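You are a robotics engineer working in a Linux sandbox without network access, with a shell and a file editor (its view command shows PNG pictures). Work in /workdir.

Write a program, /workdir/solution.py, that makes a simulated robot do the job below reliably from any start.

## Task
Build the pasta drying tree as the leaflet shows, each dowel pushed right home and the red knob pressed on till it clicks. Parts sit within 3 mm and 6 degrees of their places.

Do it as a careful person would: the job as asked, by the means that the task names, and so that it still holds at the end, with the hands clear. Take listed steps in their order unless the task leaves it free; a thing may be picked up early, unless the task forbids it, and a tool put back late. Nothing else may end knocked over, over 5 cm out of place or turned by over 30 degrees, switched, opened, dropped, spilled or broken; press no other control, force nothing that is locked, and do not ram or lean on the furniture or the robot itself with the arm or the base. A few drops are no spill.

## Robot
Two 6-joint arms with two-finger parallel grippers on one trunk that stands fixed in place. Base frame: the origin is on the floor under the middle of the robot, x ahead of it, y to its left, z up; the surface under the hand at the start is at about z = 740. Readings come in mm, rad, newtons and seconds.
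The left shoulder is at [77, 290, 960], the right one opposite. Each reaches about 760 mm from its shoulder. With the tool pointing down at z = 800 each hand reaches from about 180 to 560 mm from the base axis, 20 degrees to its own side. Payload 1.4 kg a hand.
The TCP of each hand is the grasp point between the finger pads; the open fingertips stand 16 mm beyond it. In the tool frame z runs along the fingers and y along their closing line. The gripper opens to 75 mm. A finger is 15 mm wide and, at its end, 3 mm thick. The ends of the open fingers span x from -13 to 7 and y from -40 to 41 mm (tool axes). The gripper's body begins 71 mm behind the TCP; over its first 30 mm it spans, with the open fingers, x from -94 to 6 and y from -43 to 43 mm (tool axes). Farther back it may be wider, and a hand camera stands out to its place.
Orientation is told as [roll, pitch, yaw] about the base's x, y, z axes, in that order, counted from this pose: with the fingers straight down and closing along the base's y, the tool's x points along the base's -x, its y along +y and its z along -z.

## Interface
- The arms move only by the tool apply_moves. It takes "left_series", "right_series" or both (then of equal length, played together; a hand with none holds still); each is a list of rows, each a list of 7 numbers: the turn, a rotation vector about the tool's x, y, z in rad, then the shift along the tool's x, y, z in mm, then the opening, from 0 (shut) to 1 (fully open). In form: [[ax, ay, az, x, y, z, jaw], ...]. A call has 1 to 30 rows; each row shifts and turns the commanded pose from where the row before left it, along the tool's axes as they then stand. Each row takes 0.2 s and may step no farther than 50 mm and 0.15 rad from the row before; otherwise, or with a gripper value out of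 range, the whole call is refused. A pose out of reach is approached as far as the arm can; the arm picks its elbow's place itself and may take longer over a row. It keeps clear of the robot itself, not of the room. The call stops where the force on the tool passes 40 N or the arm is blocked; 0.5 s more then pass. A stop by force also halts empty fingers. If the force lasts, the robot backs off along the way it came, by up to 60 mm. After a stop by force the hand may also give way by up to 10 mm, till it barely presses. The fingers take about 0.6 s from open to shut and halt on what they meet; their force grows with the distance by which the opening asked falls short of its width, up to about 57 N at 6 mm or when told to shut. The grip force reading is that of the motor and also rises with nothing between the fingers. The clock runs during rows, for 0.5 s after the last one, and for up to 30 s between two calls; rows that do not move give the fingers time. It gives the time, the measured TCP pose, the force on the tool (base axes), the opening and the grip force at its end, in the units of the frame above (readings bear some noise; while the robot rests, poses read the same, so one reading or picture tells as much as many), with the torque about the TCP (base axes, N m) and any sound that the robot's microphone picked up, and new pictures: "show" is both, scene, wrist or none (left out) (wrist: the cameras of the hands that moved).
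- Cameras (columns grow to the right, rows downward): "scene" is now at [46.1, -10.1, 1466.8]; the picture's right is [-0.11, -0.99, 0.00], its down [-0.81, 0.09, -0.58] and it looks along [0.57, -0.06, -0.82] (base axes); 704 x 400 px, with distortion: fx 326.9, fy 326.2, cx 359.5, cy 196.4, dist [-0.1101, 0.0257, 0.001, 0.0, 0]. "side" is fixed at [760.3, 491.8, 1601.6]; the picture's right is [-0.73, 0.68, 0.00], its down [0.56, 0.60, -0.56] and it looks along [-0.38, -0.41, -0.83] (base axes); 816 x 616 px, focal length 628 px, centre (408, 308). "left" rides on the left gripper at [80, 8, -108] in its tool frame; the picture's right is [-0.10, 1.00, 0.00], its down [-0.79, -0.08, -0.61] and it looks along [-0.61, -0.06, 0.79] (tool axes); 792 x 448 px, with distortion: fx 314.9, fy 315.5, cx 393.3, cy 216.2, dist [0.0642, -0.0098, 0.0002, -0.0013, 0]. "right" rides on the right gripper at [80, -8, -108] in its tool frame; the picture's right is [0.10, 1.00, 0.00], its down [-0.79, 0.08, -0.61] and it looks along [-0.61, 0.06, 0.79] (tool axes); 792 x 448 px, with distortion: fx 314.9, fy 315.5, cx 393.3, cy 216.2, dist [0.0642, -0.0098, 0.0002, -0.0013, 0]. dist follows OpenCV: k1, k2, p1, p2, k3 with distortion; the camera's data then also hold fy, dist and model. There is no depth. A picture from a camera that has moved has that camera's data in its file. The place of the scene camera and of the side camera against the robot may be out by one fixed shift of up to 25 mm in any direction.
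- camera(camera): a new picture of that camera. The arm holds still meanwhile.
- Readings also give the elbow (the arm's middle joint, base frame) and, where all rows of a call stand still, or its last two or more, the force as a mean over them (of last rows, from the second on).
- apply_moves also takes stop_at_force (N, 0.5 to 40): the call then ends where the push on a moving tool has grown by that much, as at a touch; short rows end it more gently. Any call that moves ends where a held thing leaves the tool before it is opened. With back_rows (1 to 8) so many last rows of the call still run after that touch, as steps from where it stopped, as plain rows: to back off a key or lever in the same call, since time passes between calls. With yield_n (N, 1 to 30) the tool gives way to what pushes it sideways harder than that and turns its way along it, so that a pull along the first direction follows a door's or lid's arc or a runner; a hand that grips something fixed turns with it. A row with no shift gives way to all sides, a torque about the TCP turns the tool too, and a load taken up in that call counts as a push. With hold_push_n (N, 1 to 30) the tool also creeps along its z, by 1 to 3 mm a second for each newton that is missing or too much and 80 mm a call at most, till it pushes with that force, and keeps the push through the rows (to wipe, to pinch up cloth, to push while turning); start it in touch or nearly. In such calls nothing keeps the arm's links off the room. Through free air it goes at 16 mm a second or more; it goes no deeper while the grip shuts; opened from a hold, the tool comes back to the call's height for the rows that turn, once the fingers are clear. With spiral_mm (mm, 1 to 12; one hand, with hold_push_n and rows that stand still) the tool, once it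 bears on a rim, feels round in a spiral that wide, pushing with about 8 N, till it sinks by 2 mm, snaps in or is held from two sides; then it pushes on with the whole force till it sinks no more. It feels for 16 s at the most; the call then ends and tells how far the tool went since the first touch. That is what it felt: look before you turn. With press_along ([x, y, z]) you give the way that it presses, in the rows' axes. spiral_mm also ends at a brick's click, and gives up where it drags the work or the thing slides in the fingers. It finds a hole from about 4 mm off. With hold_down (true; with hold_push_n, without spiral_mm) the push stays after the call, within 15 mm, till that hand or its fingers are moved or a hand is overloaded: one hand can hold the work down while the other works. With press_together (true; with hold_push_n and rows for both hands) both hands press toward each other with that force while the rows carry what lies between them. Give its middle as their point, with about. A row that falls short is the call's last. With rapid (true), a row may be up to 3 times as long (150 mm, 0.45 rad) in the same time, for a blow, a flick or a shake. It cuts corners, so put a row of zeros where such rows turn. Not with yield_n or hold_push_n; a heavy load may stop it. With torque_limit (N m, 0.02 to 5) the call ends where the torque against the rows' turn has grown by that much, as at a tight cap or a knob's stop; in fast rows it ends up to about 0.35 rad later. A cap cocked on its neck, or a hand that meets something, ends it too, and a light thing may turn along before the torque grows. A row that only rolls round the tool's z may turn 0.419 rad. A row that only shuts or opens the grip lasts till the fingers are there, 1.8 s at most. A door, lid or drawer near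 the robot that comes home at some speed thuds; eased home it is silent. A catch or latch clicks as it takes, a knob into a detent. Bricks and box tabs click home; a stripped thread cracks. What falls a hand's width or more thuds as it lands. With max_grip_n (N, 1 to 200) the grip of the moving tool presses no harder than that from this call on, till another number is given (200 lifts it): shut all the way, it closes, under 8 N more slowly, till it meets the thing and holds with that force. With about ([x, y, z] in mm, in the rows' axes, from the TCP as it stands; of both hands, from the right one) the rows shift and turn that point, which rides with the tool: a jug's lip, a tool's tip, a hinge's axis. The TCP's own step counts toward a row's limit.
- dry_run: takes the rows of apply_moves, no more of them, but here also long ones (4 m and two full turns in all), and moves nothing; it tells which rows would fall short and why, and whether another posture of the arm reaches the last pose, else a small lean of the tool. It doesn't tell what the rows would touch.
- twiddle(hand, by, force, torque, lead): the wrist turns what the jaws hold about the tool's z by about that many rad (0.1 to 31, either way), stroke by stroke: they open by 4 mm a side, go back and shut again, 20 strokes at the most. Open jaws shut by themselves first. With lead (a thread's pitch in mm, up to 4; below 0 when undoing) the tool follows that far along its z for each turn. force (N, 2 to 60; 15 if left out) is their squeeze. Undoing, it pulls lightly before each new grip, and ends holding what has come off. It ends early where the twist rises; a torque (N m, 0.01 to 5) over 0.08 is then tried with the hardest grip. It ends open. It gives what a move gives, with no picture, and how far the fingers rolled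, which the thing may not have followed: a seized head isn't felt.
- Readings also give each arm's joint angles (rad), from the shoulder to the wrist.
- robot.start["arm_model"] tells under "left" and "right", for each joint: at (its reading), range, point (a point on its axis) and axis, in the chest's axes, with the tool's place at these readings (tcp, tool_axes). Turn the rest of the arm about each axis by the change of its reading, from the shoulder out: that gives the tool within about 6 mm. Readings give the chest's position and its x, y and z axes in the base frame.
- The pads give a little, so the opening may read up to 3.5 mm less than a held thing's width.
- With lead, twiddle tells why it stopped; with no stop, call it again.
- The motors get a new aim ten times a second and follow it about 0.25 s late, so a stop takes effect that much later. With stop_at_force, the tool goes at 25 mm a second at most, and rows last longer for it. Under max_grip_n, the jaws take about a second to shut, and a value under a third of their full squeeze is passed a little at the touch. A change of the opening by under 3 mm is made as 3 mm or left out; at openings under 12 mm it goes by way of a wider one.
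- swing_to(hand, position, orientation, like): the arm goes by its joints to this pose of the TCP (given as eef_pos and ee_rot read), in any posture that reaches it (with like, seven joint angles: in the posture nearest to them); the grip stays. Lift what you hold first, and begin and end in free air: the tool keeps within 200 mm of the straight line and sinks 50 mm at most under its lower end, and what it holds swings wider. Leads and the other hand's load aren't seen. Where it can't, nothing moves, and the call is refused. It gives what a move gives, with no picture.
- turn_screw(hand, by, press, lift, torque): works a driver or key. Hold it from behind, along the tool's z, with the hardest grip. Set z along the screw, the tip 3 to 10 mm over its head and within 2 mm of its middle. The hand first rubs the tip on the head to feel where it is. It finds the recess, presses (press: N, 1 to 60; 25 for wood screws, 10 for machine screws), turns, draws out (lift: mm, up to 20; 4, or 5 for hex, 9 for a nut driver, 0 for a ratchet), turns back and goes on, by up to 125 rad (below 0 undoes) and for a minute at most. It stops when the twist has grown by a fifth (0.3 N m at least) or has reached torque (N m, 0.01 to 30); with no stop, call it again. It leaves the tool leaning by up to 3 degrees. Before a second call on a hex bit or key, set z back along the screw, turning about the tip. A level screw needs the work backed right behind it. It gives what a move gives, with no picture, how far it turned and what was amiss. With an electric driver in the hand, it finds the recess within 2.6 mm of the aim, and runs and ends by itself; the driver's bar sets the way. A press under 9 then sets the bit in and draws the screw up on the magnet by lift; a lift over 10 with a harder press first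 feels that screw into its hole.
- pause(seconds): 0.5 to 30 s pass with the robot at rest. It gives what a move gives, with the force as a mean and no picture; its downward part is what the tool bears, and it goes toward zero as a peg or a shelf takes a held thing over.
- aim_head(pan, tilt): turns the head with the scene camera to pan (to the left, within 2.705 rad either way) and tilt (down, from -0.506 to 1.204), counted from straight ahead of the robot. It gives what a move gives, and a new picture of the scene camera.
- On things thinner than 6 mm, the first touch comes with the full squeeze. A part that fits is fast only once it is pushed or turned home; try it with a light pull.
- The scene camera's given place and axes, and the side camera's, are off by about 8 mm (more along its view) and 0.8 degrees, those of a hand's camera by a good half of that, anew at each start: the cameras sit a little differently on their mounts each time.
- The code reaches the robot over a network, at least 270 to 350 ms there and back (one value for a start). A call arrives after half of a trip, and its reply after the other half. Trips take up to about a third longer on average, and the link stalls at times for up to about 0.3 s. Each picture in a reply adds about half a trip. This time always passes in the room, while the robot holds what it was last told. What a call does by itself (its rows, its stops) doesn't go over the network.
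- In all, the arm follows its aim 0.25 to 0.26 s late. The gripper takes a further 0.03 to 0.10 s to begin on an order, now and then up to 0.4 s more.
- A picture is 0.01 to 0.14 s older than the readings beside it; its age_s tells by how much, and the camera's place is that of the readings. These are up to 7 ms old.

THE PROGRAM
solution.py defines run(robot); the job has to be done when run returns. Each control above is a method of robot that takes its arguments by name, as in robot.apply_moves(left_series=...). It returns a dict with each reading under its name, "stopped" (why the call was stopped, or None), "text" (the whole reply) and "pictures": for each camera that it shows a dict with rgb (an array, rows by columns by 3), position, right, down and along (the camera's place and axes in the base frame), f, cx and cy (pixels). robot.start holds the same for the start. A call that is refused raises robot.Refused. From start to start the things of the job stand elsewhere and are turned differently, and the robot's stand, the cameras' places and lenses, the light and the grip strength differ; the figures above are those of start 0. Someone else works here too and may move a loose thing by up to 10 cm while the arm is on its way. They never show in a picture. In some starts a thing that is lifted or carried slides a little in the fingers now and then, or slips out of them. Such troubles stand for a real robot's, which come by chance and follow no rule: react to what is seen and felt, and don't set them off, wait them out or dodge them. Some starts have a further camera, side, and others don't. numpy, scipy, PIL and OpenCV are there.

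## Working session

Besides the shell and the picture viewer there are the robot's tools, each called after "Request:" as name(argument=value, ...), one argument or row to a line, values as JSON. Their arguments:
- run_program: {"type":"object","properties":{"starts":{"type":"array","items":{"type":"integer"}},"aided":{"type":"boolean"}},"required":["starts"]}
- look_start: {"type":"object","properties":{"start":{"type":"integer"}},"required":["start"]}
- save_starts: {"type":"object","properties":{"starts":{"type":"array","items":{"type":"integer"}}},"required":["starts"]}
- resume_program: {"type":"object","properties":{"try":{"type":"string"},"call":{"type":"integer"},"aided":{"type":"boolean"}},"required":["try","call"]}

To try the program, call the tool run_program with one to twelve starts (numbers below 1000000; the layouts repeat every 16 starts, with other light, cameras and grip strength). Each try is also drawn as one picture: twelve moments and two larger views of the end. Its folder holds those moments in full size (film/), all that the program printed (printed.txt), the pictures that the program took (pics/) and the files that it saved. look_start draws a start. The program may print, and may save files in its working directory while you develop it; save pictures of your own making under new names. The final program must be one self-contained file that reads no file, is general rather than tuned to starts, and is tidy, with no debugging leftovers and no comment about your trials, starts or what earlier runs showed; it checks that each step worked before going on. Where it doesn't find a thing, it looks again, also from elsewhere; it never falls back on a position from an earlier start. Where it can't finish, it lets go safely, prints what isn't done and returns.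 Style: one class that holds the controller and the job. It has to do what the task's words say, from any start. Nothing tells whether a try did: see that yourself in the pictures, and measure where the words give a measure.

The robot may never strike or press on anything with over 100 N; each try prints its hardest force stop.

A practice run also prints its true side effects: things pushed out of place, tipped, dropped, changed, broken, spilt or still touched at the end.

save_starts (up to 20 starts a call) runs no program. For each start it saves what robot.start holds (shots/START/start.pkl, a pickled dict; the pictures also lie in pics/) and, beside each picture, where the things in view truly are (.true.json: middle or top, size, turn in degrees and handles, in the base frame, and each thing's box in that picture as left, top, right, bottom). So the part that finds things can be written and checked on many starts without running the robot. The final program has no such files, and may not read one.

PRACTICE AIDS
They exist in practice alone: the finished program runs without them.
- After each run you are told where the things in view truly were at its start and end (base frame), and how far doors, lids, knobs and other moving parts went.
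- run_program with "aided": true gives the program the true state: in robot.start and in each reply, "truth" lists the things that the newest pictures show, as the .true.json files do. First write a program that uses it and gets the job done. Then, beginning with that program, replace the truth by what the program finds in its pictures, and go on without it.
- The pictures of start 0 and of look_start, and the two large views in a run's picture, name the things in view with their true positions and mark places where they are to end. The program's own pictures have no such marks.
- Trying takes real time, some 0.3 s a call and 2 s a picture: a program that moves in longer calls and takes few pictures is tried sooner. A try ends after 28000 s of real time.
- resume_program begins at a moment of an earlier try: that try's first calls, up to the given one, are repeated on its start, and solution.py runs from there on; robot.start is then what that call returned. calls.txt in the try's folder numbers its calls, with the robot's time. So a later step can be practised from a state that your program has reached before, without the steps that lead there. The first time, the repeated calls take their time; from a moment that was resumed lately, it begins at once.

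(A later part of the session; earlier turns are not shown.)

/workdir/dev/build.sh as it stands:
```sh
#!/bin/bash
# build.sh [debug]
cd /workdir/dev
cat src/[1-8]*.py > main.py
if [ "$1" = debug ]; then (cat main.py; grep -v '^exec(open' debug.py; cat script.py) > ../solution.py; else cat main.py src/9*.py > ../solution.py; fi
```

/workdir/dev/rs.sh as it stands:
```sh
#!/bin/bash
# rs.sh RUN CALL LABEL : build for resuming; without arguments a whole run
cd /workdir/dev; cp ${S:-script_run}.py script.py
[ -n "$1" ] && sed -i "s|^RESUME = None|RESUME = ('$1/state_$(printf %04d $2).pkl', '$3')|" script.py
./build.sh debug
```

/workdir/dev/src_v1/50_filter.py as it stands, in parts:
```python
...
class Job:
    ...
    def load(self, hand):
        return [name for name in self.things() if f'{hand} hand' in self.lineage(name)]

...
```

```bash
cd /workdir/dev; cat > /tmp/endtruth.py <<'E'
import pickle,glob,sys,types,numpy as np
for r in sorted(glob.glob('/workdir/runs/037_*'))[:6]:
    f=sorted(glob.glob(r+'/see_*.pkl'))
    if not f: continue
    d=pickle.load(open(f[-1],'rb'))
    print(r[-12:], f[-1][-14:])
    for t in sorted(d['truth'],key=lambda t:t['centre'][2]):
        if t['name'] in ('dowel','drilled post','plain post','top knob'):
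            print('  ',t['name'],t['centre'][2],t['tilt'],t['foot_top_z'],end=' |')
    print()
E
python3 /tmp/endtruth.py; cat dims.py | head -60
```

```text
/037_start15 see_0844_1.pkl
   plain post 830.0 0 [770.0, 891.0] |   dowel 907.0 15 [900.0, 915.0] |   dowel 922.0 22 [913.0, 931.0] |   dowel 937.0 22 [928.0, 946.0] |   dowel 952.0 22 [943.0, 961.0] |   drilled post 953.0 0 [865.0, 1042.0] |   dowel 967.0 22 [958.0, 976.0] |   dowel 982.0 22 [973.0, 991.0] |   dowel 999.0 15 [992.0, 1005.0] |   dowel 1014.0 14 [1008.0, 1020.0] |   top knob 1049.0 0 [1030.0, 1067.0] |
/037_start17 see_0727_1.pkl
   plain post 830.0 0 [770.0, 891.0] |   dowel 907.0 15 [899.0, 915.0] |   dowel 922.0 22 [913.0, 931.0] |   dowel 937.0 22 [928.0, 946.0] |   drilled post 953.0 0 [865.0, 1042.0] |   dowel 953.0 15 [946.0, 960.0] |   dowel 968.0 15 [961.0, 975.0] |   dowel 983.0 15 [976.0, 990.0] |   dowel 999.0 17 [992.0, 1005.0] |   dowel 1013.0 6 [1007.0, 1019.0] |   top knob 1049.0 0 [1030.0, 1067.0] |
/037_start19 see_0965_1.pkl
   plain post 830.0 0 [770.0, 891.0] |   dowel 907.0 22 [898.0, 916.0] |   dowel 922.0 22 [913.0, 931.0] |   dowel 937.0 15 [929.0, 945.0] |   dowel 952.0 3 [945.0, 959.0] |   drilled post 953.0 0 [865.0, 1042.0] |   dowel 968.0 2 [962.0, 974.0] |   dowel 983.0 94 [977.0, 990.0] |   dowel 999.0 93 [993.0, 1005.0] |   dowel 1014.0 102 [1008.0, 1020.0] |   top knob 1049.0 0 [1030.0, 1067.0] |
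/037_start23 see_0771_1.pkl
   plain post 830.0 0 [770.0, 891.0] |   dowel 907.0 14 [899.0, 915.0] |   dowel 922.0 13 [914.0, 930.0] |   dowel 937.0 15 [929.0, 945.0] |   drilled post 953.0 0 [865.0, 1042.0] |   dowel 953.0 12 [946.0, 960.0] |   dowel 968.0 13 [961.0, 975.0] |   dowel 983.0 13 [977.0, 990.0] |   dowel 999.0 15 [992.0, 1005.0] |   dowel 1014.0 13 [1008.0, 1021.0] |   top knob 1049.0 0 [1030.0, 1067.0] |
/037_start24 see_0844_1.pkl
   plain post 830.0 0 [770.0, 891.0] |   dowel 907.0 45 [897.0, 916.0] |   dowel 922.0 22 [913.0, 931.0] |   dowel 937.0 22 [928.0, 946.0] |   dowel 952.0 21 [943.0, 961.0] |   drilled post 953.0 0 [865.0, 1042.0] |   dowel 967.0 22 [958.0, 976.0] |   dowel 982.0 22 [973.0, 991.0] |   dowel 999.0 15 [992.0, 1005.0] |   dowel 1014.0 16 [1008.0, 1020.0] |   top knob 1049.0 0 [1030.0, 1067.0] |
/037_start25 see_0850_1.pkl
   plain post 830.0 0 [770.0, 891.0] |   dowel 907.0 22 [898.0, 916.0] |   dowel 922.0 22 [913.0, 931.0] |   dowel 937.0 22 [928.0, 946.0] |   dowel 952.0 22 [943.0, 961.0] |   drilled post 953.0 0 [865.0, 1042.0] |   dowel 967.0 22 [958.0, 976.0] |   dowel 983.0 13 [977.0, 990.0] |   dowel 998.0 6 [992.0, 1005.0] |   dowel 1013.0 12 [1007.0, 1020.0] |   top knob 1049.0 0 [1030.0, 1067.0] |
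from fitlib import *
from kin import Arm,J
def tool(st,h): return frame(st[h+'_eef_pos'],Rotation.from_euler('xyz',st[h+'_ee_rot']).as_matrix()@np.diag([-1.,1,-1]))
MT=pickle.load(open('mounts.pkl','rb')); C=pickle.load(open('cal.pkl','rb'))
D.update(oct=19)
for rnd in range(4):
    M=models(D); keys=list(D); H=np.zeros((len(keys)+1,)*2); b=np.zeros(len(keys)+1)
    M2={k:models({**D,k:D[k]+0.002}) for k in keys}
    for s in (0,2,7,10,12):
        cs=[c for c in C if c['s']==s]
        T={n:unknown(p,[.4,.4,0],[0,0,.4]) for n,p in cs[0]['T'].items() if n in M}
        S=[];U=list(T.values())
        for c in cs:
            tl=unknown(c['tool'],3,2);U.append(tl);c['u']=tl;G=gripper(c['r'][c['h']+'_finger_gap'])
            S+=[sight(c['v'],[tl,MT[s,c['h']]],M[n],[T[n]],[(G,[tl],1.5)]+[(M[m],[T[m]],0) for m in M if m!=n]) for n in M]
            for x,n in zip(S[-4:],M): x.name=n
        settle(S,U,reach=2.2)
        for c in cs: c['tool']=c['u'].pose; c['doubt']=c['u'].doubt; c['T2']={n:T[n].pose for n in T}
        N=6*len(U); K=len(keys)+1; A=np.zeros((N+K,N+K)); r=np.zeros(N+K); A[:N,:N]=np.diag(np.concatenate([u.spread for u in U])**-2.)
        for x in S:
            if not x.count: continue
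            l=x.line; P=inverse(chain(x.camera))@chain(x.body); Jd=np.zeros((x.count,K))
            for j,k in enumerate(keys):
                m2=M2[k][x.name]
                from scipy.spatial import cKDTree
                d,i=cKDTree(np.c_[m2.points,m2.n1+m2.n2]).query(np.c_[x.model.points,x.model.n1+x.model.n2][l.idx])
                Jd[:,j]=np.sum((project(x.view,carry(P,m2.points[i]))-project(x.view,carry(P,x.model.points[l.idx])))*l.normal,1)/.002*(d<.02)
            Jd[:,-1]=l.rim
            Jf=np.c_[np.einsum('nij,ni->nj',l.slopes,l.normal),Jd]; w=1/(1+(x.miss/1.)**2)**2*np.clip(np.r_[np.linalg.norm(np.diff(l.uv,axis=0),axis=1),3]/3,.1,1)
            A+=Jf.T@(Jf*w[:,None]); r+=Jf.T@(w*x.miss)
        X=np.linalg.solve(A[:N,:N],np.c_[A[:N,N:],r[:N]]); H+=A[N:,N:]-A[N:,:N]@X[:,:-1]; b+=r[N:]-A[N:,:N]@X[:,-1]
    d=np.linalg.solve(H+np.eye(len(H)),b)
    for j,k in enumerate(keys): D[k]=round(D[k]+1.3*d[j],2)
    print({k:float(v) for k,v in D.items()},'bias',d[-1])
for c in C: c.pop('u')
pickle.dump(C,open('cal2.pkl','wb'))
```

```bash
cd /workdir/dev; cat > /tmp/sag.py <<'E'
import pickle,glob,numpy as np
rows=[]
for r in sorted(glob.glob('/workdir/runs/037_*')):
    f=sorted(glob.glob(r+'/see_*.pkl'))
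    for p in f[60::6]+f[-1:]:
        T=pickle.load(open(p,'rb'))['truth'] or []
        post=[t for t in T if t['name']=='drilled post' and abs(t['centre'][2]-953)<1 and t['tilt']==0]
        if not post: continue
        for t in T:
            if t['name']=='dowel' and t['centre'][2]>890:
                rad=np.linalg.norm((np.array(t['centre'])-post[0]['centre'])[:2])
                if rad>86: continue
                k=round((t['centre'][2]-908)/15); roll=np.radians(t['tilt'])
                ext=t['foot_top_z'][1]-t['foot_top_z'][0]-10*(abs(np.cos(roll))+abs(np.sin(roll)))
                z=(t['centre'][2]+sum(t['foot_top_z']))/3
                rows.append((k,np.degrees(ext/190),z-15*k,rad,p==f[-1]))
R=np.array(rows,float); print(len(R))
for k in range(8):
    m=R[:,0]==k; e=m&(R[:,4]>0)
    print(k,m.sum(),'droop mean %.2f max %.2f'%(R[m,1].mean(),R[m,1].max()),'z %.2f min %.2f'%(R[m,2].mean(),R[m,2].min()),'axis %.2f'%(R[m,2]+80*np.radians(R[m,1])).mean(),'rad %.2f'%R[m,3].mean(),'| end droop %.2f z %.2f'%(R[e,1].mean(),R[e,2].mean()))
for lo in np.arange(-0.3,1.9,0.3):
    m=(R[:,1]>=lo)&(R[:,1]<lo+.3)
    if m.any(): print('%.1f'%lo,m.sum(),'%.2f'%R[m,2].mean())
E
python3 /tmp/sag.py
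```

```text
480
0 84 droop mean 1.20 max 1.50 z 907.15 min 906.67 axis 908.82 rad 84.19 | end droop 1.30 z 906.97
1 78 droop mean 1.37 max 1.80 z 907.00 min 906.67 axis 908.91 rad 84.18 | end droop 1.41 z 906.97
2 70 droop mean 1.25 max 1.50 z 907.16 min 907.00 axis 908.90 rad 84.14 | end droop 1.32 z 907.06
3 62 droop mean 1.15 max 1.53 z 907.27 min 906.67 axis 908.88 rad 84.14 | end droop 1.17 z 907.25
4 56 droop mean 1.08 max 1.50 z 907.36 min 907.00 axis 908.87 rad 84.19 | end droop 1.19 z 907.28
5 50 droop mean 0.77 max 1.50 z 907.81 min 907.00 axis 908.89 rad 84.17 | end droop 0.83 z 907.72
6 42 droop mean 0.35 max 1.50 z 908.46 min 907.00 axis 908.95 rad 84.06 | end droop 0.49 z 908.28
7 38 droop mean 0.15 max 0.53 z 908.66 min 908.00 axis 908.87 rad 84.03 | end droop 0.24 z 908.56
-0.3 19 909.00
0.0 50 908.58
0.3 60 908.29
0.6 42 907.75
0.9 96 907.07
1.2 54 906.88
1.5 158 907.00
1.8 1 906.67
```

```bash
cd /workdir/runs; sed -n '50,72p' 039_start103/calls.txt | tr '\n' ';'; echo; ls 039_start110/pics/*.png | xargs -n1 basename | head -50 | tr '\n' ' '; echo; ls 039_start111/pics/*.png | xargs -n1 basename | head -60 | tr '\n' ' '; echo;  ls 039_start109/pics/*.png | xargs -n1 basename | tail -30 | tr '\n' ' '; cat > /tmp/sheet.py <<'E'
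import sys,cv2,numpy as np
ims=[]
for a in sys.argv[1:]:
    r,n=a.split(':')
    im=cv2.resize(cv2.imread(f'/workdir/runs/{r}/pics/{n}.png'),(528,300))
    cv2.putText(im,a,(5,16),0,.5,(0,255,255),1); ims.append(im)
while len(ims)%3: ims.append(0*ims[0])
cv2.imwrite('/tmp/s.png',np.vstack([np.hstack(ims[i:i+3]) for i in range(0,len(ims),3)]))
E
python3 /tmp/sheet.py 039_start103:012_scene 039_start103:052_left 039_start103:054_left 039_start103:070_scene 039_start103:072_left 039_start103:084_left
```

```text
50 109.5 s apply_moves;51 111.1 s apply_moves;52 113.1 s apply_moves;53 117.8 s apply_moves;54 119.2 s aim_head;55 125.0 s apply_moves;56 125.3 s camera;57 129.1 s apply_moves;58 129.6 s camera;59 131.9 s apply_moves;60 132.2 s camera;61 134.3 s apply_moves;62 135.6 s apply_moves;63 137.2 s apply_moves;64 139.3 s apply_moves;65 140.6 s apply_moves;66 140.9 s camera;67 144.5 s apply_moves;68 144.8 s camera;69 147.2 s apply_moves;70 148.4 s apply_moves;71 149.7 s apply_moves;72 151.7 s apply_moves;
000_left.png 000_right.png 000_scene.png 000_side.png 002_left.png 005_left.png 007_right.png 010_right.png 011_scene.png 012_scene.png 015_right.png 017_right.png 020_right.png 022_right.png 029_right.png 031_right.png 037_right.png 041_right.png 045_right.png 048_right.png 054_right.png 056_right.png 060_right.png 064_right.png 065_scene.png 067_right.png 074_left.png 078_scene.png 079_scene.png 081_right.png 084_left.png 088_left.png 090_left.png 101_left.png 109_scene.png 112_right.png 113_scene.png 115_right.png 119_left.png 121_left.png 130_left.png 135_left.png 136_right.png 138_left.png 139_right.png 142_left.png 143_right.png 146_left.png 147_right.png 149_left.png 
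000_left.png 000_right.png 000_scene.png 000_side.png 002_left.png 004_left.png 007_right.png 010_right.png 011_scene.png 012_scene.png 013_scene.png 014_scene.png 015_scene.png 017_right.png 021_left.png 025_right.png 030_left.png 036_right.png 038_right.png 041_right.png 043_right.png 053_right.png 056_right.png 061_right.png 064_right.png 068_right.png 072_right.png 074_right.png 083_right.png 085_right.png 089_right.png 092_right.png 096_right.png 098_right.png 106_right.png 108_right.png 115_right.png 119_right.png 120_scene.png 122_scene.png 124_left.png 129_right.png 132_right.png 141_scene.png 142_scene.png 144_right.png 148_left.png 150_left.png 152_left.png 159_left.png 164_left.png 165_right.png 167_left.png 168_right.png 170_left.png 171_right.png 174_left.png 175_right.png 178_left.png 179_right.png 
771_right.png 773_scene.png 774_scene.png 776_right.png 779_right.png 781_right.png 783_right.png 788_right.png 792_left.png 793_right.png 795_left.png 796_right.png 798_left.png 799_right.png 802_left.png 803_right.png 805_left.png 806_right.png 808_left.png 809_right.png 811_left.png 812_right.png 815_left.png 816_right.png 818_left.png 819_right.png 821_left.png 822_right.png 827_left.png 828_right.png xargs: basename: terminated by signal 13
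xargs: basename: terminated by signal 13
```

View /tmp/s.png

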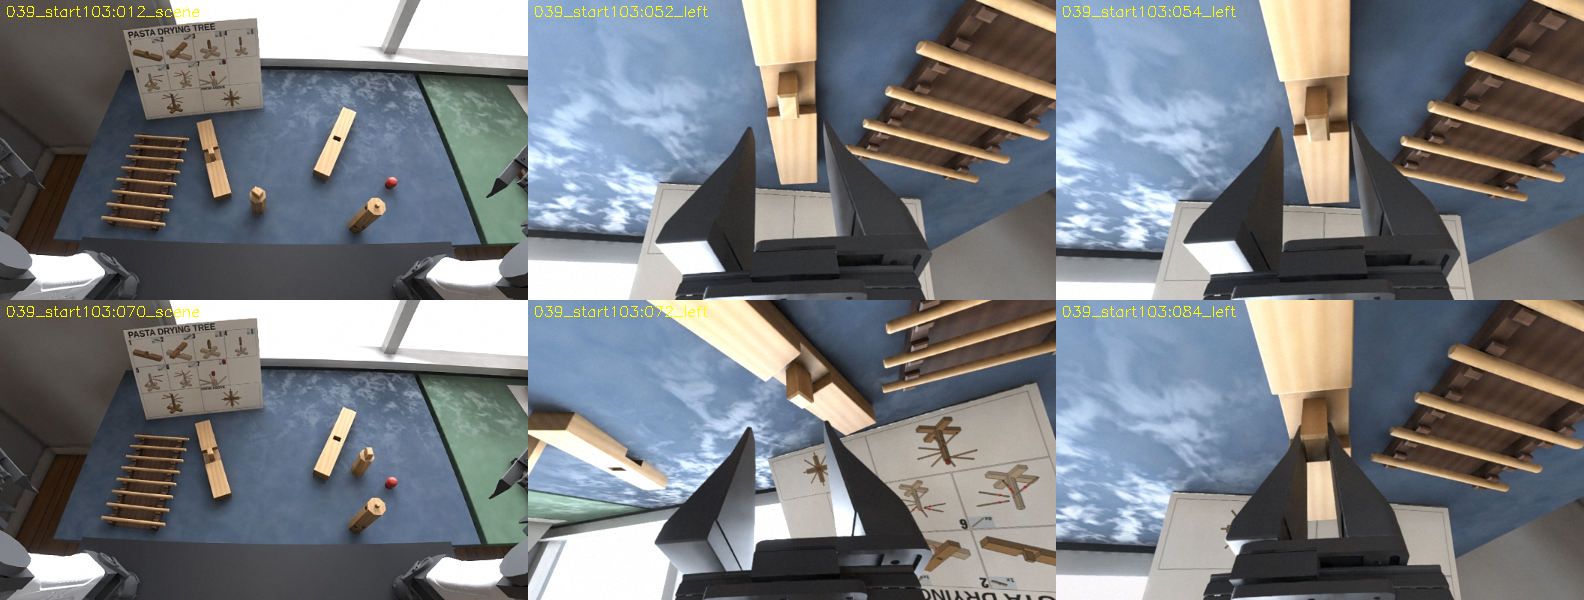

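```bash
cd /workdir/runs; python3 /tmp/sheet.py 039_start110:065_scene 039_start110:074_left 039_start110:079_scene 039_start110:090_left 039_start110:101_left 039_start110:109_scene 039_start111:122_scene 039_start111:132_right 039_start111:142_scene; cp /tmp/s.png /tmp/s1.png;  ls 039_start109/pics/*.png | xargs -n1 basename | tail -40 | head -12 | tr '\n' ' '; python3 /tmp/sheet.py 039_start109:771_right 039_start109:773_scene 039_start109:776_right; ls 039_start109/pics/*scene.png | tail -5
```

```text
748_left.png 749_right.png 751_left.png 752_right.png 755_left.png 756_right.png 761_left.png 762_right.png 765_right.png 766_scene.png 771_right.png 773_scene.png 039_start109/pics/162_scene.png
039_start109/pics/212_scene.png
039_start109/pics/766_scene.png
039_start109/pics/773_scene.png
039_start109/pics/774_scene.png
```

View /tmp/s1.png

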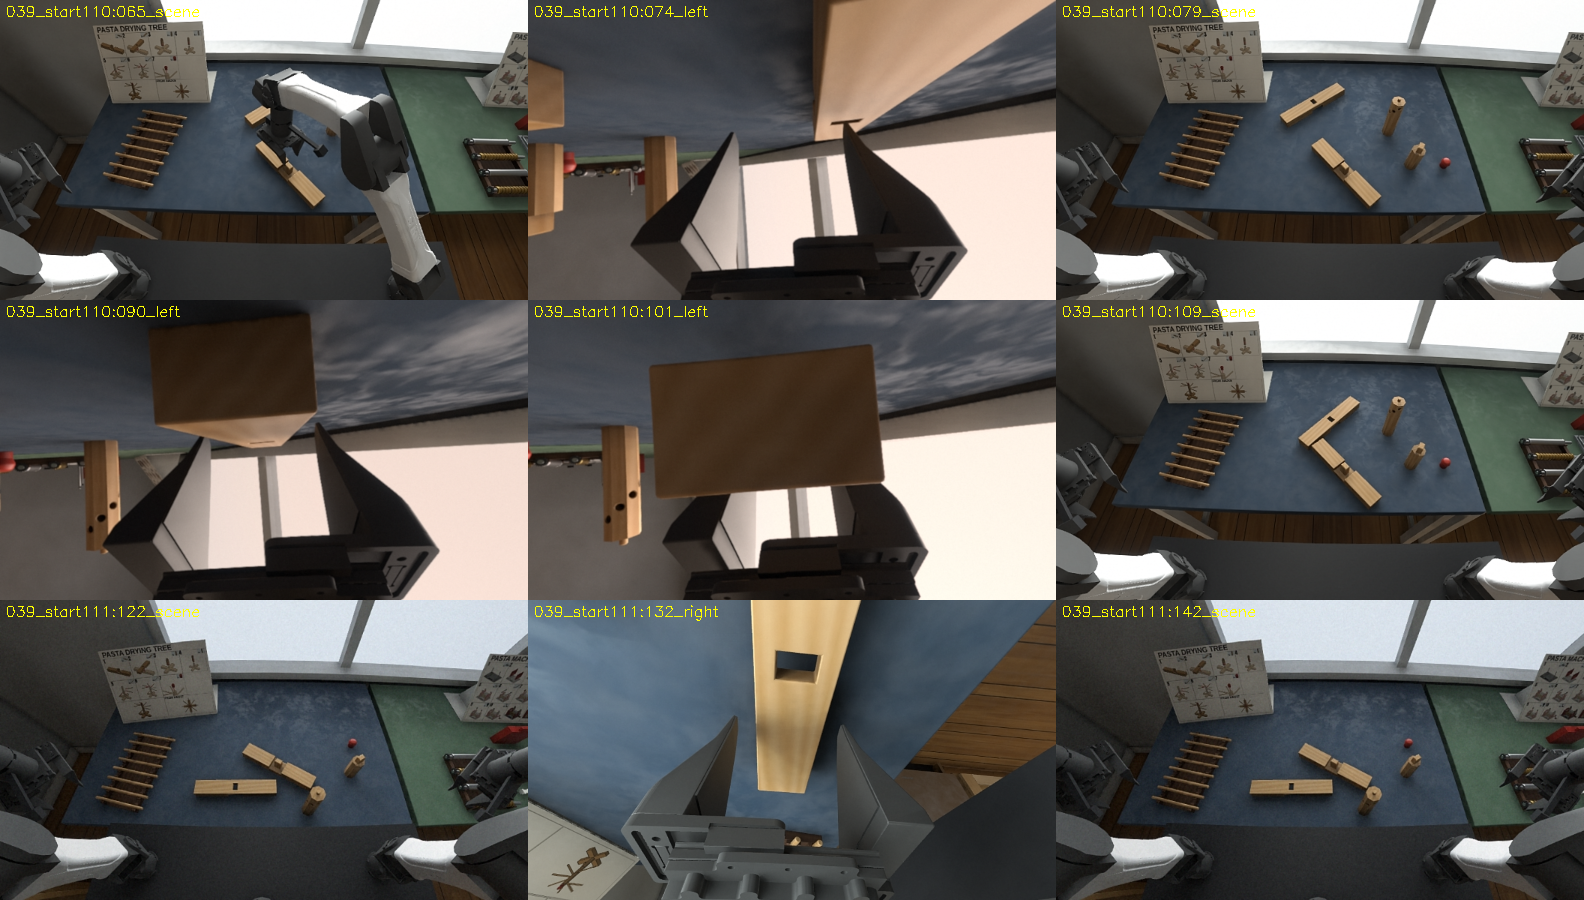

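```bash
cd /workdir/dev; rm -rf ../runs/038_*; S=script_drop ./rs.sh; tail -5 ../solution.py
```

```text
    j.steps = lambda: steps
    try:
        j.run()
    except SystemExit:
        pass
```

Request:
run_program(
  starts=[0,1,2,5,6,7,8,10,11,12,13,111],
  aided=true,
)

```text
start 0: the program ran to its end; ended at 850 s after 432 calls; force stops 0; side effects: none; picture: runs/040_start0/film.png
truly, at the start (base frame, mm): pegged foot bar middle [366.0, -9.0, 768.0], turned 108.0 degrees; cross bar middle [535.0, -22.0, 755.0], turned -167.0 degrees; plain post middle [387.0, -403.0, 800.0], turned 62.0 degrees; drilled post middle [453.0, -247.0, 828.0], turned -32.0 degrees; dowel middle [279.0, 247.0, 761.0], turned -74.0 degrees; dowel middle [317.0, 259.0, 761.0], turned -74.0 degrees; dowel middle [356.0, 270.0, 761.0], turned -74.0 degrees; dowel middle [394.0, 281.0, 761.0], turned -74.0 degrees; dowel middle [433.0, 292.0, 761.0], turned -74.0 degrees; dowel middle [471.0, 304.0, 761.0], turned -74.0 degrees; dowel middle [509.0, 315.0, 761.0], turned -74.0 degrees; dowel middle [548.0, 326.0, 761.0], turned -74.0 degrees; top knob middle [312.0, -445.0, 758.0], turned -168.0 degrees; dowel rest middle [413.0, 287.0, 751.0], turned -74.0 degrees
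truly, at the end (base frame, mm): pegged foot bar middle [399.0, -51.0, 768.0], turned -28.0 degrees; cross bar middle [399.0, -51.0, 755.0], turned 153.0 degrees; plain post middle [399.0, -51.0, 830.0], turned -29.0 degrees; drilled post middle [399.0, -51.0, 953.0], turned 150.0 degrees; dowel middle [439.0, 23.0, 907.0], turned -118.0 degrees; dowel middle [376.0, 30.0, 922.0], turned -74.0 degrees; dowel middle [355.0, 270.0, 761.0], turned -74.0 degrees; dowel middle [393.0, 281.0, 761.0], turned -74.0 degrees; dowel middle [432.0, 292.0, 761.0], turned -74.0 degrees; dowel middle [470.0, 304.0, 761.0], turned -74.0 degrees; dowel middle [509.0, 315.0, 761.0], turned -74.0 degrees; dowel middle [547.0, 326.0, 761.0], turned -74.0 degrees; top knob middle [312.0, -445.0, 758.0], turned -168.0 degrees; dowel rest middle [412.0, 287.0, 751.0], turned -74.0 degrees
Trouble with the cross bar: the cross bar is not where it was
Trouble with the plain post: test drop
Trouble with the drilled post: test drop
Trouble with dowel 1: test drop

start 1: the program ran to its end; ended at 735 s after 336 calls; force stops 0; side effects: none; picture: runs/040_start1/film.png
truly, at the start (base frame, mm): pegged foot bar middle [466.0, 67.0, 768.0], turned -33.0 degrees; cross bar middle [467.0, -266.0, 755.0], turned -76.0 degrees; plain post middle [271.0, -322.0, 800.0], turned 74.0 degrees; drilled post middle [354.0, -466.0, 828.0], turned 68.0 degrees; dowel middle [291.0, 371.0, 761.0], turned -91.0 degrees; dowel middle [331.0, 371.0, 761.0], turned -91.0 degrees; dowel middle [371.0, 370.0, 761.0], turned -91.0 degrees; dowel middle [411.0, 370.0, 761.0], turned -91.0 degrees; dowel middle [451.0, 369.0, 761.0], turned -91.0 degrees; dowel middle [491.0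, 369.0, 761.0], turned -91.0 degrees; dowel middle [531.0, 368.0, 761.0], turned -91.0 degrees; dowel middle [571.0, 368.0, 761.0], turned -91.0 degrees; top knob middle [452.0, -373.0, 758.0], turned 156.0 degrees; dowel rest middle [431.0, 370.0, 751.0], turned -91.0 degrees
truly, at the end (base frame, mm): pegged foot bar middle [397.0, -59.0, 768.0], turned 9.0 degrees; cross bar middle [397.0, -59.0, 755.0], turned 9.0 degrees; plain post middle [397.0, -59.0, 830.0], turned 11.0 degrees; drilled post middle [397.0, -59.0, 953.0], turned -168.0 degrees; dowel middle [419.0, 109.0, 745.0], turned -165.0 degrees; dowel middle [331.0, 371.0, 761.0], turned -91.0 degrees; dowel middle [371.0, 370.0, 761.0], turned -91.0 degrees; dowel middle [411.0, 370.0, 761.0], turned -91.0 degrees; dowel middle [451.0, 369.0, 761.0], turned -91.0 degrees; dowel middle [491.0, 369.0, 761.0], turned -91.0 degrees; dowel middle [531.0, 368.0, 761.0], turned -91.0 degrees; dowel middle [571.0, 368.0, 761.0], turned -91.0 degrees; top knob middle [452.0, -373.0, 758.0], turned 156.0 degrees; dowel rest middle [430.0, 370.0, 751.0], turned -91.0 degrees
Trouble with the plain post: test drop
Trouble with the drilled post: test drop
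Trouble with dowel 1: test drop
Trouble with dowel 1: no hand reaches the dowel
Trouble with dowel 1: no hand reaches the dowel
Trouble with dowel 1: no hand reaches the dowel
Trouble with dowel 1: no hand reaches the dowel
Trouble with dowel 1: no hand reaches the dowel
Not done: dowel 1, dowel 2.

start 2: the program ran to its end; ended at 568 s after 250 calls; force stops 0; side effects: none; picture: runs/040_start2/film.png
truly, at the start (base frame, mm): pegged foot bar middle [437.0, -69.0, 768.0], turned -46.0 degrees; cross bar middle [250.0, -438.0, 755.0], turned 145.0 degrees; plain post middle [260.0, 64.0, 800.0], turned 20.0 degrees; drilled post middle [299.0, -237.0, 828.0], turned 173.0 degrees; dowel middle [211.0, 246.0, 761.0], turned -94.0 degrees; dowel middle [251.0, 243.0, 761.0], turned -94.0 degrees; dowel middle [291.0, 241.0, 761.0], turned -94.0 degrees; dowel middle [330.0, 238.0, 761.0], turned -94.0 degrees; dowel middle [370.0, 235.0, 761.0], turned -94.0 degrees; dowel middle [410.0, 232.0, 761.0], turned -94.0 degrees; dowel middle [450.0, 229.0, 761.0], turned -94.0 degrees; dowel middle [490.0, 226.0, 761.0], turned -94.0 degrees; top knob middle [213.0, -96.0, 758.0], turned 90.0 degrees; dowel rest middle [350.0, 236.0, 751.0], turned -94.0 degrees
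truly, at the end (base frame, mm): pegged foot bar middle [397.0, -55.0, 768.0], turned -10.0 degrees; cross bar middle [398.0, -55.0, 755.0], turned 170.0 degrees; plain post middle [397.0, -55.0, 830.0], turned -10.0 degrees; drilled post middle [386.0, -117.0, 859.0], turned 168.0 degrees; dowel middle [211.0, 246.0, 761.0], turned -94.0 degrees; dowel middle [251.0, 243.0, 761.0], turned -94.0 degrees; dowel middle [291.0, 241.0, 761.0], turned -94.0 degrees; dowel middle [330.0, 238.0, 761.0], turned -94.0 degrees; dowel middle [370.0, 235.0, 761.0], turned -94.0 degrees; dowel middle [410.0, 232.0, 761.0], turned -94.0 degrees; dowel middle [450.0, 229.0, 761.0], turned -94.0 degrees; dowel middle [490.0, 226.0, 761.0], turned -94.0 degrees; top knob middle [410.0, -404.0, 758.0], turned 60.0 degrees; dowel rest middle [350.0, 236.0, 751.0], turned -94.0 degrees
Trouble with the plain post: test drop
Trouble with the drilled post: test drop
Trouble with the drilled post: the drilled post is not where it was
Trouble with the drilled post: the drilled post is not where it was
Trouble with the drilled post: the drilled post is not where it was
Trouble with the drilled post: the drilled post is not where it was
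Trouble with the drilled post: the drilled post is not where it was
Not done: the drilled post, dowel 1, dowel 2.

start 5: the program ran to its end; ended at 807 s after 404 calls; force stops 0; side effects: none; picture: runs/040_start5/film.png
truly, at the start (base frame, mm): pegged foot bar middle [428.0, -106.0, 768.0], turned -83.0 degrees; cross bar middle [473.0, -514.0, 755.0], turned -83.0 degrees; plain post middle [284.0, -148.0, 800.0], turned 38.0 degrees; drilled post middle [519.0, -66.0, 828.0], turned -115.0 degrees; dowel middle [252.0, 282.0, 761.0], turned -90.0 degrees; dowel middle [292.0, 282.0, 761.0], turned -90.0 degrees; dowel middle [332.0, 282.0, 761.0], turned -90.0 degrees; dowel middle [372.0, 283.0, 761.0], turned -90.0 degrees; dowel middle [412.0, 283.0, 761.0], turned -90.0 degrees; dowel middle [452.0, 283.0, 761.0], turned -90.0 degrees; dowel middle [492.0, 284.0, 761.0], turned -90.0 degrees; dowel middle [532.0, 284.0, 761.0], turned -90.0 degrees; top knob middle [230.0, -371.0, 758.0], turned -88.0 degrees; dowel rest middle [392.0, 283.0, 751.0], turned -90.0 degrees; leaflet middle [703.0, 183.0, 873.0], turned -101.0 degrees
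truly, at the end (base frame, mm): pegged foot bar middle [398.0, -59.0, 768.0], turned -27.0 degrees; cross bar middle [398.0, -59.0, 755.0], turned -27.0 degrees; plain post middle [398.0, -59.0, 830.0], turned -29.0 degrees; drilled post middle [398.0, -59.0, 953.0], turned 151.0 degrees; dowel middle [421.0, 135.0, 745.0], turned -50.0 degrees; dowel middle [439.0, 14.0, 908.0], turned -120.0 degrees; dowel middle [375.0, 22.0, 923.0], turned -74.0 degrees; dowel middle [371.0, 283.0, 761.0], turned -89.0 degrees; dowel middle [411.0, 283.0, 761.0], turned -89.0 degrees; dowel middle [451.0, 283.0, 761.0], turned -89.0 degrees; dowel middle [491.0, 284.0, 761.0], turned -89.0 degrees; dowel middle [531.0, 284.0, 761.0], turned -89.0 degrees; top knob middle [230.0, -371.0, 758.0], turned -88.0 degrees; dowel rest middle [391.0, 283.0, 751.0], turned -89.0 degrees
Trouble with the foot bar: test drop
Trouble with the foot bar: test drop
Trouble with the cross bar: the cross bar is not where it was
Trouble with dowel 1: test drop
Trouble with clearing the hands: the dowel is not where it was

start 6: the program ran to its end; ended at 873 s after 432 calls; force stops 0; side effects: dt arm0 on the floor; picture: runs/040_start6/film.png
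truly, at the start (base frame, mm): pegged foot bar middle [488.0, -121.0, 768.0], turned 106.0 degrees; cross bar middle [440.0, -501.0, 755.0], turned -94.0 degrees; plain post middle [641.0, -268.0, 800.0], turned 68.0 degrees; drilled post middle [457.0, -355.0, 828.0], turned -178.0 degrees; dowel middle [386.0, 144.0, 761.0], turned -75.0 degrees; dowel middle [424.0, 154.0, 761.0], turned -75.0 degrees; dowel middle [463.0, 164.0, 761.0], turned -75.0 degrees; dowel middle [502.0, 174.0, 761.0], turned -75.0 degrees; dowel middle [540.0, 185.0, 761.0], turned -75.0 degrees; dowel middle [579.0, 195.0, 761.0], turned -75.0 degrees; dowel middle [618.0, 205.0, 761.0], turned -75.0 degrees; dowel middle [657.0, 215.0, 761.0], turned -75.0 degrees; top knob middle [374.0, -306.0, 758.0], turned -54.0 degrees; dowel rest middle [521.0, 180.0, 751.0], turned -75.0 degrees
truly, at the end (base frame, mm): pegged foot bar middle [439.0, -111.0, 768.0], turned -30.0 degrees; cross bar middle [439.0, -111.0, 755.0], turned 151.0 degrees; plain post middle [439.0, -111.0, 830.0], turned -30.0 degrees; drilled post middle [439.0, -111.0, 953.0], turned 148.0 degrees; dowel middle [186.0, -32.0, 5.0], turned -126.0 degrees; dowel middle [482.0, -39.0, 907.0], turned -121.0 degrees; dowel middle [419.0, -29.0, 922.0], turned -76.0 degrees; dowel middle [502.0, 174.0, 761.0], turned -75.0 degrees; dowel middle [540.0, 185.0, 761.0], turned -75.0 degrees; dowel middle [579.0, 195.0, 761.0], turned -75.0 degrees; dowel middle [618.0, 205.0, 761.0], turned -75.0 degrees; dowel middle [656.0, 215.0, 761.0], turned -75.0 degrees; top knob middle [390.0, -414.0, 758.0], turned -56.0 degrees
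Trouble with the plain post: test drop
Trouble with the drilled post: test drop
Trouble with dowel 1: test drop

start 7: the program ran to its end; ended at 1059 s after 396 calls; force stops 0; side effects: dt head on the floor; picture: runs/040_start7/film.png
truly, at the start (base frame, mm): pegged foot bar middle [445.0, 172.0, 768.0], turned -161.0 degrees; cross bar middle [511.0, -222.0, 755.0], turned -117.0 degrees; plain post middle [289.0, 24.0, 800.0], turned -126.0 degrees; drilled post middle [236.0, -247.0, 828.0], turned -137.0 degrees; dowel middle [233.0, 371.0, 761.0], turned -94.0 degrees; dowel middle [272.0, 368.0, 761.0], turned -94.0 degrees; dowel middle [312.0, 366.0, 761.0], turned -94.0 degrees; dowel middle [352.0, 363.0, 761.0], turned -94.0 degrees; dowel middle [392.0, 360.0, 761.0], turned -94.0 degrees; dowel middle [432.0, 358.0, 761.0], turned -94.0 degrees; dowel middle [472.0, 355.0, 761.0], turned -94.0 degrees; dowel middle [512.0, 353.0, 761.0], turned -94.0 degrees; top knob middle [360.0, -371.0, 758.0], turned 38.0 degrees; dowel rest middle [372.0, 362.0, 751.0], turned -94.0 degrees
truly, at the end (base frame, mm): pegged foot bar middle [394.0, -53.0, 768.0], turned -179.0 degrees; cross bar middle [394.0, -52.0, 755.0], turned 1.0 degrees; plain post middle [393.0, -53.0, 830.0], turned 1.0 degrees; drilled post middle [-485.0, -383.0, 20.0], turned -78.0 degrees; dowel middle [233.0, 371.0, 761.0], turned -94.0 degrees; dowel middle [272.0, 368.0, 761.0], turned -94.0 degrees; dowel middle [312.0, 366.0, 761.0], turned -94.0 degrees; dowel middle [352.0, 363.0, 761.0], turned -94.0 degrees; dowel middle [392.0, 360.0, 761.0], turned -94.0 degrees; dowel middle [432.0, 358.0, 761.0], turned -94.0 degrees; dowel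 middle [472.0, 355.0, 761.0], turned -94.0 degrees; dowel middle [512.0, 353.0, 761.0], turned -94.0 degrees; top knob middle [360.0, -371.0, 758.0], turned 38.0 degrees; dowel rest middle [372.0, 362.0, 751.0], turned -94.0 degrees
Trouble with the foot bar: test drop
Trouble with the drilled post: test drop
Trouble with the drilled post: the drilled post is not where it was
Trouble with the drilled post: the drilled post is nowhere to be seen
Trouble with the drilled post: the drilled post is nowhere to be seen
Trouble with the drilled post: the drilled post is not where it was
Trouble with the drilled post: the drilled post is nowhere to be seen
Not done: the drilled post, dowel 1, dowel 2.

start 8: the program ran to its end; ended at 522 s after 206 calls; force stops 0; side effects: none; picture: runs/040_start8/film.png
truly, at the start (base frame, mm): pegged foot bar middle [345.0, 106.0, 768.0], turned -87.0 degrees; cross bar middle [452.0, -124.0, 755.0], turned -95.0 degrees; plain post middle [239.0, 40.0, 800.0], turned 87.0 degrees; drilled post middle [442.0, -274.0, 828.0], turned -148.0 degrees; dowel middle [254.0, 418.0, 761.0], turned -90.0 degrees; dowel middle [294.0, 418.0, 761.0], turned -90.0 degrees; dowel middle [334.0, 418.0, 761.0], turned -90.0 degrees; dowel middle [374.0, 418.0, 761.0], turned -90.0 degrees; dowel middle [414.0, 419.0, 761.0], turned -90.0 degrees; dowel middle [454.0, 419.0, 761.0], turned -90.0 degrees; dowel middle [494.0, 419.0, 761.0], turned -90.0 degrees; dowel middle [534.0, 420.0, 761.0], turned -90.0 degrees; top knob middle [222.0, -304.0, 758.0], turned -100.0 degrees; dowel rest middle [394.0, 419.0, 751.0], turned -90.0 degrees
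truly, at the end (base frame, mm): pegged foot bar middle [425.0, -87.0, 768.0], turned -141.0 degrees; cross bar middle [426.0, -87.0, 755.0], turned 39.0 degrees; plain post middle [288.0, -136.0, 760.0], turned -32.0 degrees; drilled post middle [442.0, -274.0, 828.0], turned -148.0 degrees; dowel middle [254.0, 418.0, 761.0], turned -90.0 degrees; dowel middle [294.0, 418.0, 761.0], turned -90.0 degrees; dowel middle [334.0, 418.0, 761.0], turned -90.0 degrees; dowel middle [374.0, 418.0, 761.0], turned -90.0 degrees; dowel middle [414.0, 419.0, 761.0], turned -90.0 degrees; dowel middle [454.0, 419.0, 761.0], turned -90.0 degrees; dowel middle [494.0, 419.0, 761.0], turned -90.0 degrees; dowel middle [534.0, 420.0, 761.0], turned -90.0 degrees; top knob middle [222.0, -304.0, 758.0], turned -100.0 degrees; dowel rest middle [394.0, 419.0, 751.0], turned -90.0 degrees
Trouble with the plain post: test drop
Trouble with the plain post: the plain post is not where it was
Trouble with the plain post: the plain post is not where it was
Trouble with the plain post: the fingers missed the plain post
Trouble with the plain post: no hand reaches the plain post
Trouble with the plain post: the plain post is not where it was
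Not done: the plain post, the drilled post, dowel 1, dowel 2.

start 10: the program ran to its end; ended at 1015 s after 490 calls; force stops 0; side effects: none; picture: runs/040_start10/film.png
truly, at the start (base frame, mm): pegged foot bar middle [610.0, 108.0, 768.0], turned -162.0 degrees; cross bar middle [456.0, -114.0, 755.0], turned -153.0 degrees; plain post middle [400.0, 165.0, 800.0], turned -64.0 degrees; drilled post middle [269.0, -208.0, 828.0], turned -80.0 degrees; dowel middle [325.0, 392.0, 761.0], turned -103.0 degrees; dowel middle [364.0, 382.0, 761.0], turned -103.0 degrees; dowel middle [403.0, 373.0, 761.0], turned -103.0 degrees; dowel middle [442.0, 364.0, 761.0], turned -103.0 degrees; dowel middle [481.0, 355.0, 761.0], turned -103.0 degrees; dowel middle [520.0, 345.0, 761.0], turned -103.0 degrees; dowel middle [559.0, 336.0, 761.0], turned -103.0 degrees; dowel middle [597.0, 327.0, 761.0], turned -103.0 degrees; top knob middle [364.0, -323.0, 758.0], turned -161.0 degrees; dowel rest middle [461.0, 359.0, 751.0], turned -103.0 degrees
truly, at the end (base frame, mm): pegged foot bar middle [404.0, -45.0, 768.0], turned -29.0 degrees; cross bar middle [404.0, -45.0, 755.0], turned -29.0 degrees; plain post middle [404.0, -46.0, 830.0], turned -30.0 degrees; drilled post middle [404.0, -46.0, 953.0], turned 148.0 degrees; dowel middle [378.0, 346.0, 761.0], turned -103.0 degrees; dowel middle [446.0, 27.0, 907.0], turned 60.0 degrees; dowel middle [384.0, 36.0, 923.0], turned 103.0 degrees; dowel middle [443.0, 363.0, 761.0], turned -103.0 degrees; dowel middle [482.0, 354.0, 761.0], turned -103.0 degrees; dowel middle [520.0, 345.0, 761.0], turned -103.0 degrees; dowel middle [559.0, 336.0, 761.0], turned -103.0 degrees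; dowel middle [598.0, 327.0, 761.0], turned -103.0 degrees; top knob middle [364.0, -323.0, 758.0], turned -161.0 degrees; dowel rest middle [462.0, 359.0, 751.0], turned -103.0 degrees; ribbed roller middle [287.0, -785.0, 766.0], turned -90.0 degrees; smooth roller middle [352.0, -785.0, 766.0], turned -90.0 degrees
Trouble with the plain post: test drop
Trouble with the drilled post: test drop
Trouble with dowel 1: test drop

start 11: the program ran to its end; ended at 942 s after 494 calls; force stops 0; side effects: none; picture: runs/040_start11/film.png
truly, at the start (base frame, mm): pegged foot bar middle [585.0, -194.0, 768.0], turned -6.0 degrees; cross bar middle [304.0, -257.0, 755.0], turned -171.0 degrees; plain post middle [407.0, -93.0, 800.0], turned 93.0 degrees; drilled post middle [565.0, -70.0, 828.0], turned -4.0 degrees; dowel middle [335.0, 422.0, 761.0], turned -110.0 degrees; dowel middle [372.0, 409.0, 761.0], turned -110.0 degrees; dowel middle [410.0, 395.0, 761.0], turned -110.0 degrees; dowel middle [447.0, 381.0, 761.0], turned -110.0 degrees; dowel middle [485.0, 368.0, 761.0], turned -110.0 degrees; dowel middle [523.0, 354.0, 761.0], turned -110.0 degrees; dowel middle [560.0, 340.0, 761.0], turned -110.0 degrees; dowel middle [598.0, 327.0, 761.0], turned -110.0 degrees; top knob middle [431.0, -295.0, 758.0], turned 6.0 degrees; dowel rest middle [466.0, 374.0, 751.0], turned -110.0 degrees
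truly, at the end (base frame, mm): pegged foot bar middle [407.0, -17.0, 768.0], turned 151.0 degrees; cross bar middle [407.0, -17.0, 755.0], turned -29.0 degrees; plain post middle [407.0, -17.0, 830.0], turned 149.0 degrees; drilled post middle [406.0, -17.0, 953.0], turned 148.0 degrees; dowel middle [452.0, 54.0, 907.0], turned 57.0 degrees; dowel middle [388.0, 66.0, 924.0], turned 102.0 degrees; dowel middle [409.0, 395.0, 761.0], turned -110.0 degrees; dowel middle [446.0, 382.0, 761.0], turned -110.0 degrees; dowel middle [484.0, 368.0, 761.0], turned -110.0 degrees; dowel middle [521.0, 354.0, 761.0], turned -110.0 degrees; dowel middle [559.0, 340.0, 761.0], turned -110.0 degrees; dowel middle [597.0, 327.0, 761.0], turned -110.0 degrees; top knob middle [436.0, -301.0, 758.0], turned 7.0 degrees; dowel rest middle [465.0, 375.0, 751.0], turned -110.0 degrees
Trouble with the foot bar: test drop
Trouble with the foot bar: test drop
Trouble with dowel 1: test drop

start 12: the program ran to its end; ended at 915 s after 465 calls; force stops 0; side effects: none; picture: runs/040_start12/film.png
truly, at the start (base frame, mm): pegged foot bar middle [382.0, 135.0, 768.0], turned 135.0 degrees; cross bar middle [582.0, -138.0, 755.0], turned 176.0 degrees; plain post middle [240.0, -167.0, 800.0], turned -77.0 degrees; drilled post middle [303.0, -93.0, 828.0], turned -100.0 degrees; dowel middle [278.0, 427.0, 761.0], turned -104.0 degrees; dowel middle [317.0, 417.0, 761.0], turned -104.0 degrees; dowel middle [356.0, 407.0, 761.0], turned -104.0 degrees; dowel middle [395.0, 398.0, 761.0], turned -104.0 degrees; dowel middle [433.0, 388.0, 761.0], turned -104.0 degrees; dowel middle [472.0, 378.0, 761.0], turned -104.0 degrees; dowel middle [511.0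, 368.0, 761.0], turned -104.0 degrees; dowel middle [550.0, 358.0, 761.0], turned -104.0 degrees; top knob middle [411.0, -214.0, 758.0], turned -150.0 degrees; dowel rest middle [414.0, 393.0, 751.0], turned -104.0 degrees; leaflet middle [715.0, 295.0, 873.0], turned -93.0 degrees
truly, at the end (base frame, mm): pegged foot bar middle [393.0, -53.0, 768.0], turned -29.0 degrees; cross bar middle [393.0, -53.0, 755.0], turned -29.0 degrees; plain post middle [393.0, -53.0, 830.0], turned -30.0 degrees; drilled post middle [393.0, -53.0, 953.0], turned 149.0 degrees; dowel middle [436.0, 20.0, 907.0], turned 60.0 degrees; dowel middle [372.0, 29.0, 922.0], turned 105.0 degrees; dowel middle [356.0, 407.0, 761.0], turned -104.0 degrees; dowel middle [394.0, 398.0, 761.0], turned -104.0 degrees; dowel middle [433.0, 388.0, 761.0], turned -104.0 degrees; dowel middle [472.0, 378.0, 761.0], turned -104.0 degrees; dowel middle [511.0, 368.0, 761.0], turned -104.0 degrees; dowel middle [550.0, 358.0, 761.0], turned -104.0 degrees; top knob middle [353.0, -444.0, 758.0], turned 164.0 degrees; dowel rest middle [414.0, 393.0, 751.0], turned -104.0 degrees
Trouble with the foot bar: test drop
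Trouble with the plain post: test drop
Trouble with the plain post: the robot cut a move short
Trouble with dowel 1: test drop

start 13: the program ran to its end; ended at 1059 s after 521 calls; force stops 0; side effects: none; picture: runs/040_start13/film.png
truly, at the start (base frame, mm): pegged foot bar middle [446.0, 132.0, 768.0], turned -158.0 degrees; cross bar middle [232.0, 102.0, 755.0], turned -172.0 degrees; plain post middle [350.0, -288.0, 800.0], turned 79.0 degrees; drilled post middle [421.0, -121.0, 828.0], turned 178.0 degrees; dowel middle [239.0, 438.0, 761.0], turned -85.0 degrees; dowel middle [279.0, 442.0, 761.0], turned -85.0 degrees; dowel middle [319.0, 446.0, 761.0], turned -85.0 degrees; dowel middle [359.0, 449.0, 761.0], turned -85.0 degrees; dowel middle [398.0, 453.0, 761.0], turned -85.0 degrees; dowel middle [438.0, 457.0, 761.0], turned -85.0 degrees; dowel middle [478.0, 460.0, 761.0], turned -85.0 degrees; dowel middle [518.0, 464.0, 761.0], turned -85.0 degrees; top knob middle [279.0, -185.0, 758.0], turned -66.0 degrees; dowel rest middle [378.0, 451.0, 751.0], turned -85.0 degrees
truly, at the end (base frame, mm): pegged foot bar middle [391.0, -49.0, 768.0], turned 150.0 degrees; cross bar middle [391.0, -49.0, 755.0], turned 150.0 degrees; plain post middle [391.0, -49.0, 830.0], turned 149.0 degrees; drilled post middle [390.0, -49.0, 953.0], turned 149.0 degrees; dowel middle [371.0, 33.0, 922.0], turned 103.0 degrees; dowel middle [434.0, 23.0, 907.0], turned 59.0 degrees; dowel middle [318.0, 446.0, 761.0], turned -85.0 degrees; dowel middle [359.0, 449.0, 761.0], turned -85.0 degrees; dowel middle [398.0, 453.0, 761.0], turned -85.0 degrees; dowel middle [438.0, 457.0, 761.0], turned -85.0 degrees; dowel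 middle [478.0, 460.0, 761.0], turned -85.0 degrees; dowel middle [517.0, 464.0, 761.0], turned -85.0 degrees; top knob middle [377.0, -385.0, 758.0], turned -141.0 degrees; dowel rest middle [377.0, 451.0, 751.0], turned -85.0 degrees; ribbed roller middle [237.0, -835.0, 766.0], turned -90.0 degrees; smooth roller middle [302.0, -835.0, 766.0], turned -90.0 degrees
Trouble with the foot bar: test drop
Trouble with the plain post: test drop
Trouble with the plain post: the plain post is not where it was
Trouble with dowel 1: test drop
Trouble with dowel 2: the dowel is not where it was

start 111: the program ran to its end; ended at 654 s after 286 calls; force stops 0; side effects: dt head is still touched; picture: runs/040_start111/film.png
truly, at the start (base frame, mm): pegged foot bar middle [544.0, -7.0, 768.0], turned 5.0 degrees; cross bar middle [313.0, 97.0, 755.0], turned -179.0 degrees; plain post middle [405.0, -103.0, 800.0], turned -32.0 degrees; drilled post middle [241.0, -149.0, 828.0], turned 12.0 degrees; dowel middle [249.0, 500.0, 761.0], turned -101.0 degrees; dowel middle [288.0, 493.0, 761.0], turned -101.0 degrees; dowel middle [328.0, 486.0, 761.0], turned -101.0 degrees; dowel middle [367.0, 478.0, 761.0], turned -101.0 degrees; dowel middle [406.0, 471.0, 761.0], turned -101.0 degrees; dowel middle [446.0, 463.0, 761.0], turned -101.0 degrees; dowel middle [485.0, 456.0, 761.0], turned -101.0 degrees; dowel middle [524.0, 449.0, 761.0], turned -101.0 degrees; top knob middle [309.0, -200.0, 758.0], turned 113.0 degrees; dowel rest middle [387.0, 475.0, 751.0], turned -101.0 degrees
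truly, at the end (base frame, mm): pegged foot bar middle [398.0, -51.0, 768.0], turned 60.0 degrees; cross bar middle [399.0, -50.0, 755.0], turned 60.0 degrees; plain post middle [398.0, -51.0, 830.0], turned 60.0 degrees; drilled post middle [225.0, -138.0, 819.0], turned 35.0 degrees; dowel middle [249.0, 500.0, 761.0], turned -101.0 degrees; dowel middle [288.0, 493.0, 761.0], turned -101.0 degrees; dowel middle [328.0, 486.0, 761.0], turned -101.0 degrees; dowel middle [367.0, 478.0, 761.0], turned -101.0 degrees; dowel middle [406.0, 471.0, 761.0], turned -101.0 degrees; dowel middle [446.0, 463.0, 761.0], turned -101.0 degrees; dowel middle [485.0, 456.0, 761.0], turned -101.0 degrees; dowel middle [524.0, 449.0, 761.0], turned -101.0 degrees; top knob middle [501.0, -350.0, 758.0], turned 129.0 degrees; dowel rest middle [387.0, 475.0, 751.0], turned -101.0 degrees; ribbed roller middle [237.0, -835.0, 766.0], turned -90.0 degrees; smooth roller middle [302.0, -835.0, 766.0], turned -90.0 degrees
Trouble with the foot bar: test drop
Trouble with the drilled post: test drop
Trouble with the drilled post: the drilled post is not where it was
Trouble with the drilled post: the drilled post is not where it was
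Trouble with the drilled post: the drilled post is not where it was
Trouble with the drilled post: the drilled post is not where it was
Trouble with the drilled post: the drilled post is not where it was
Not done: the drilled post, dowel 1, dowel 2.
```

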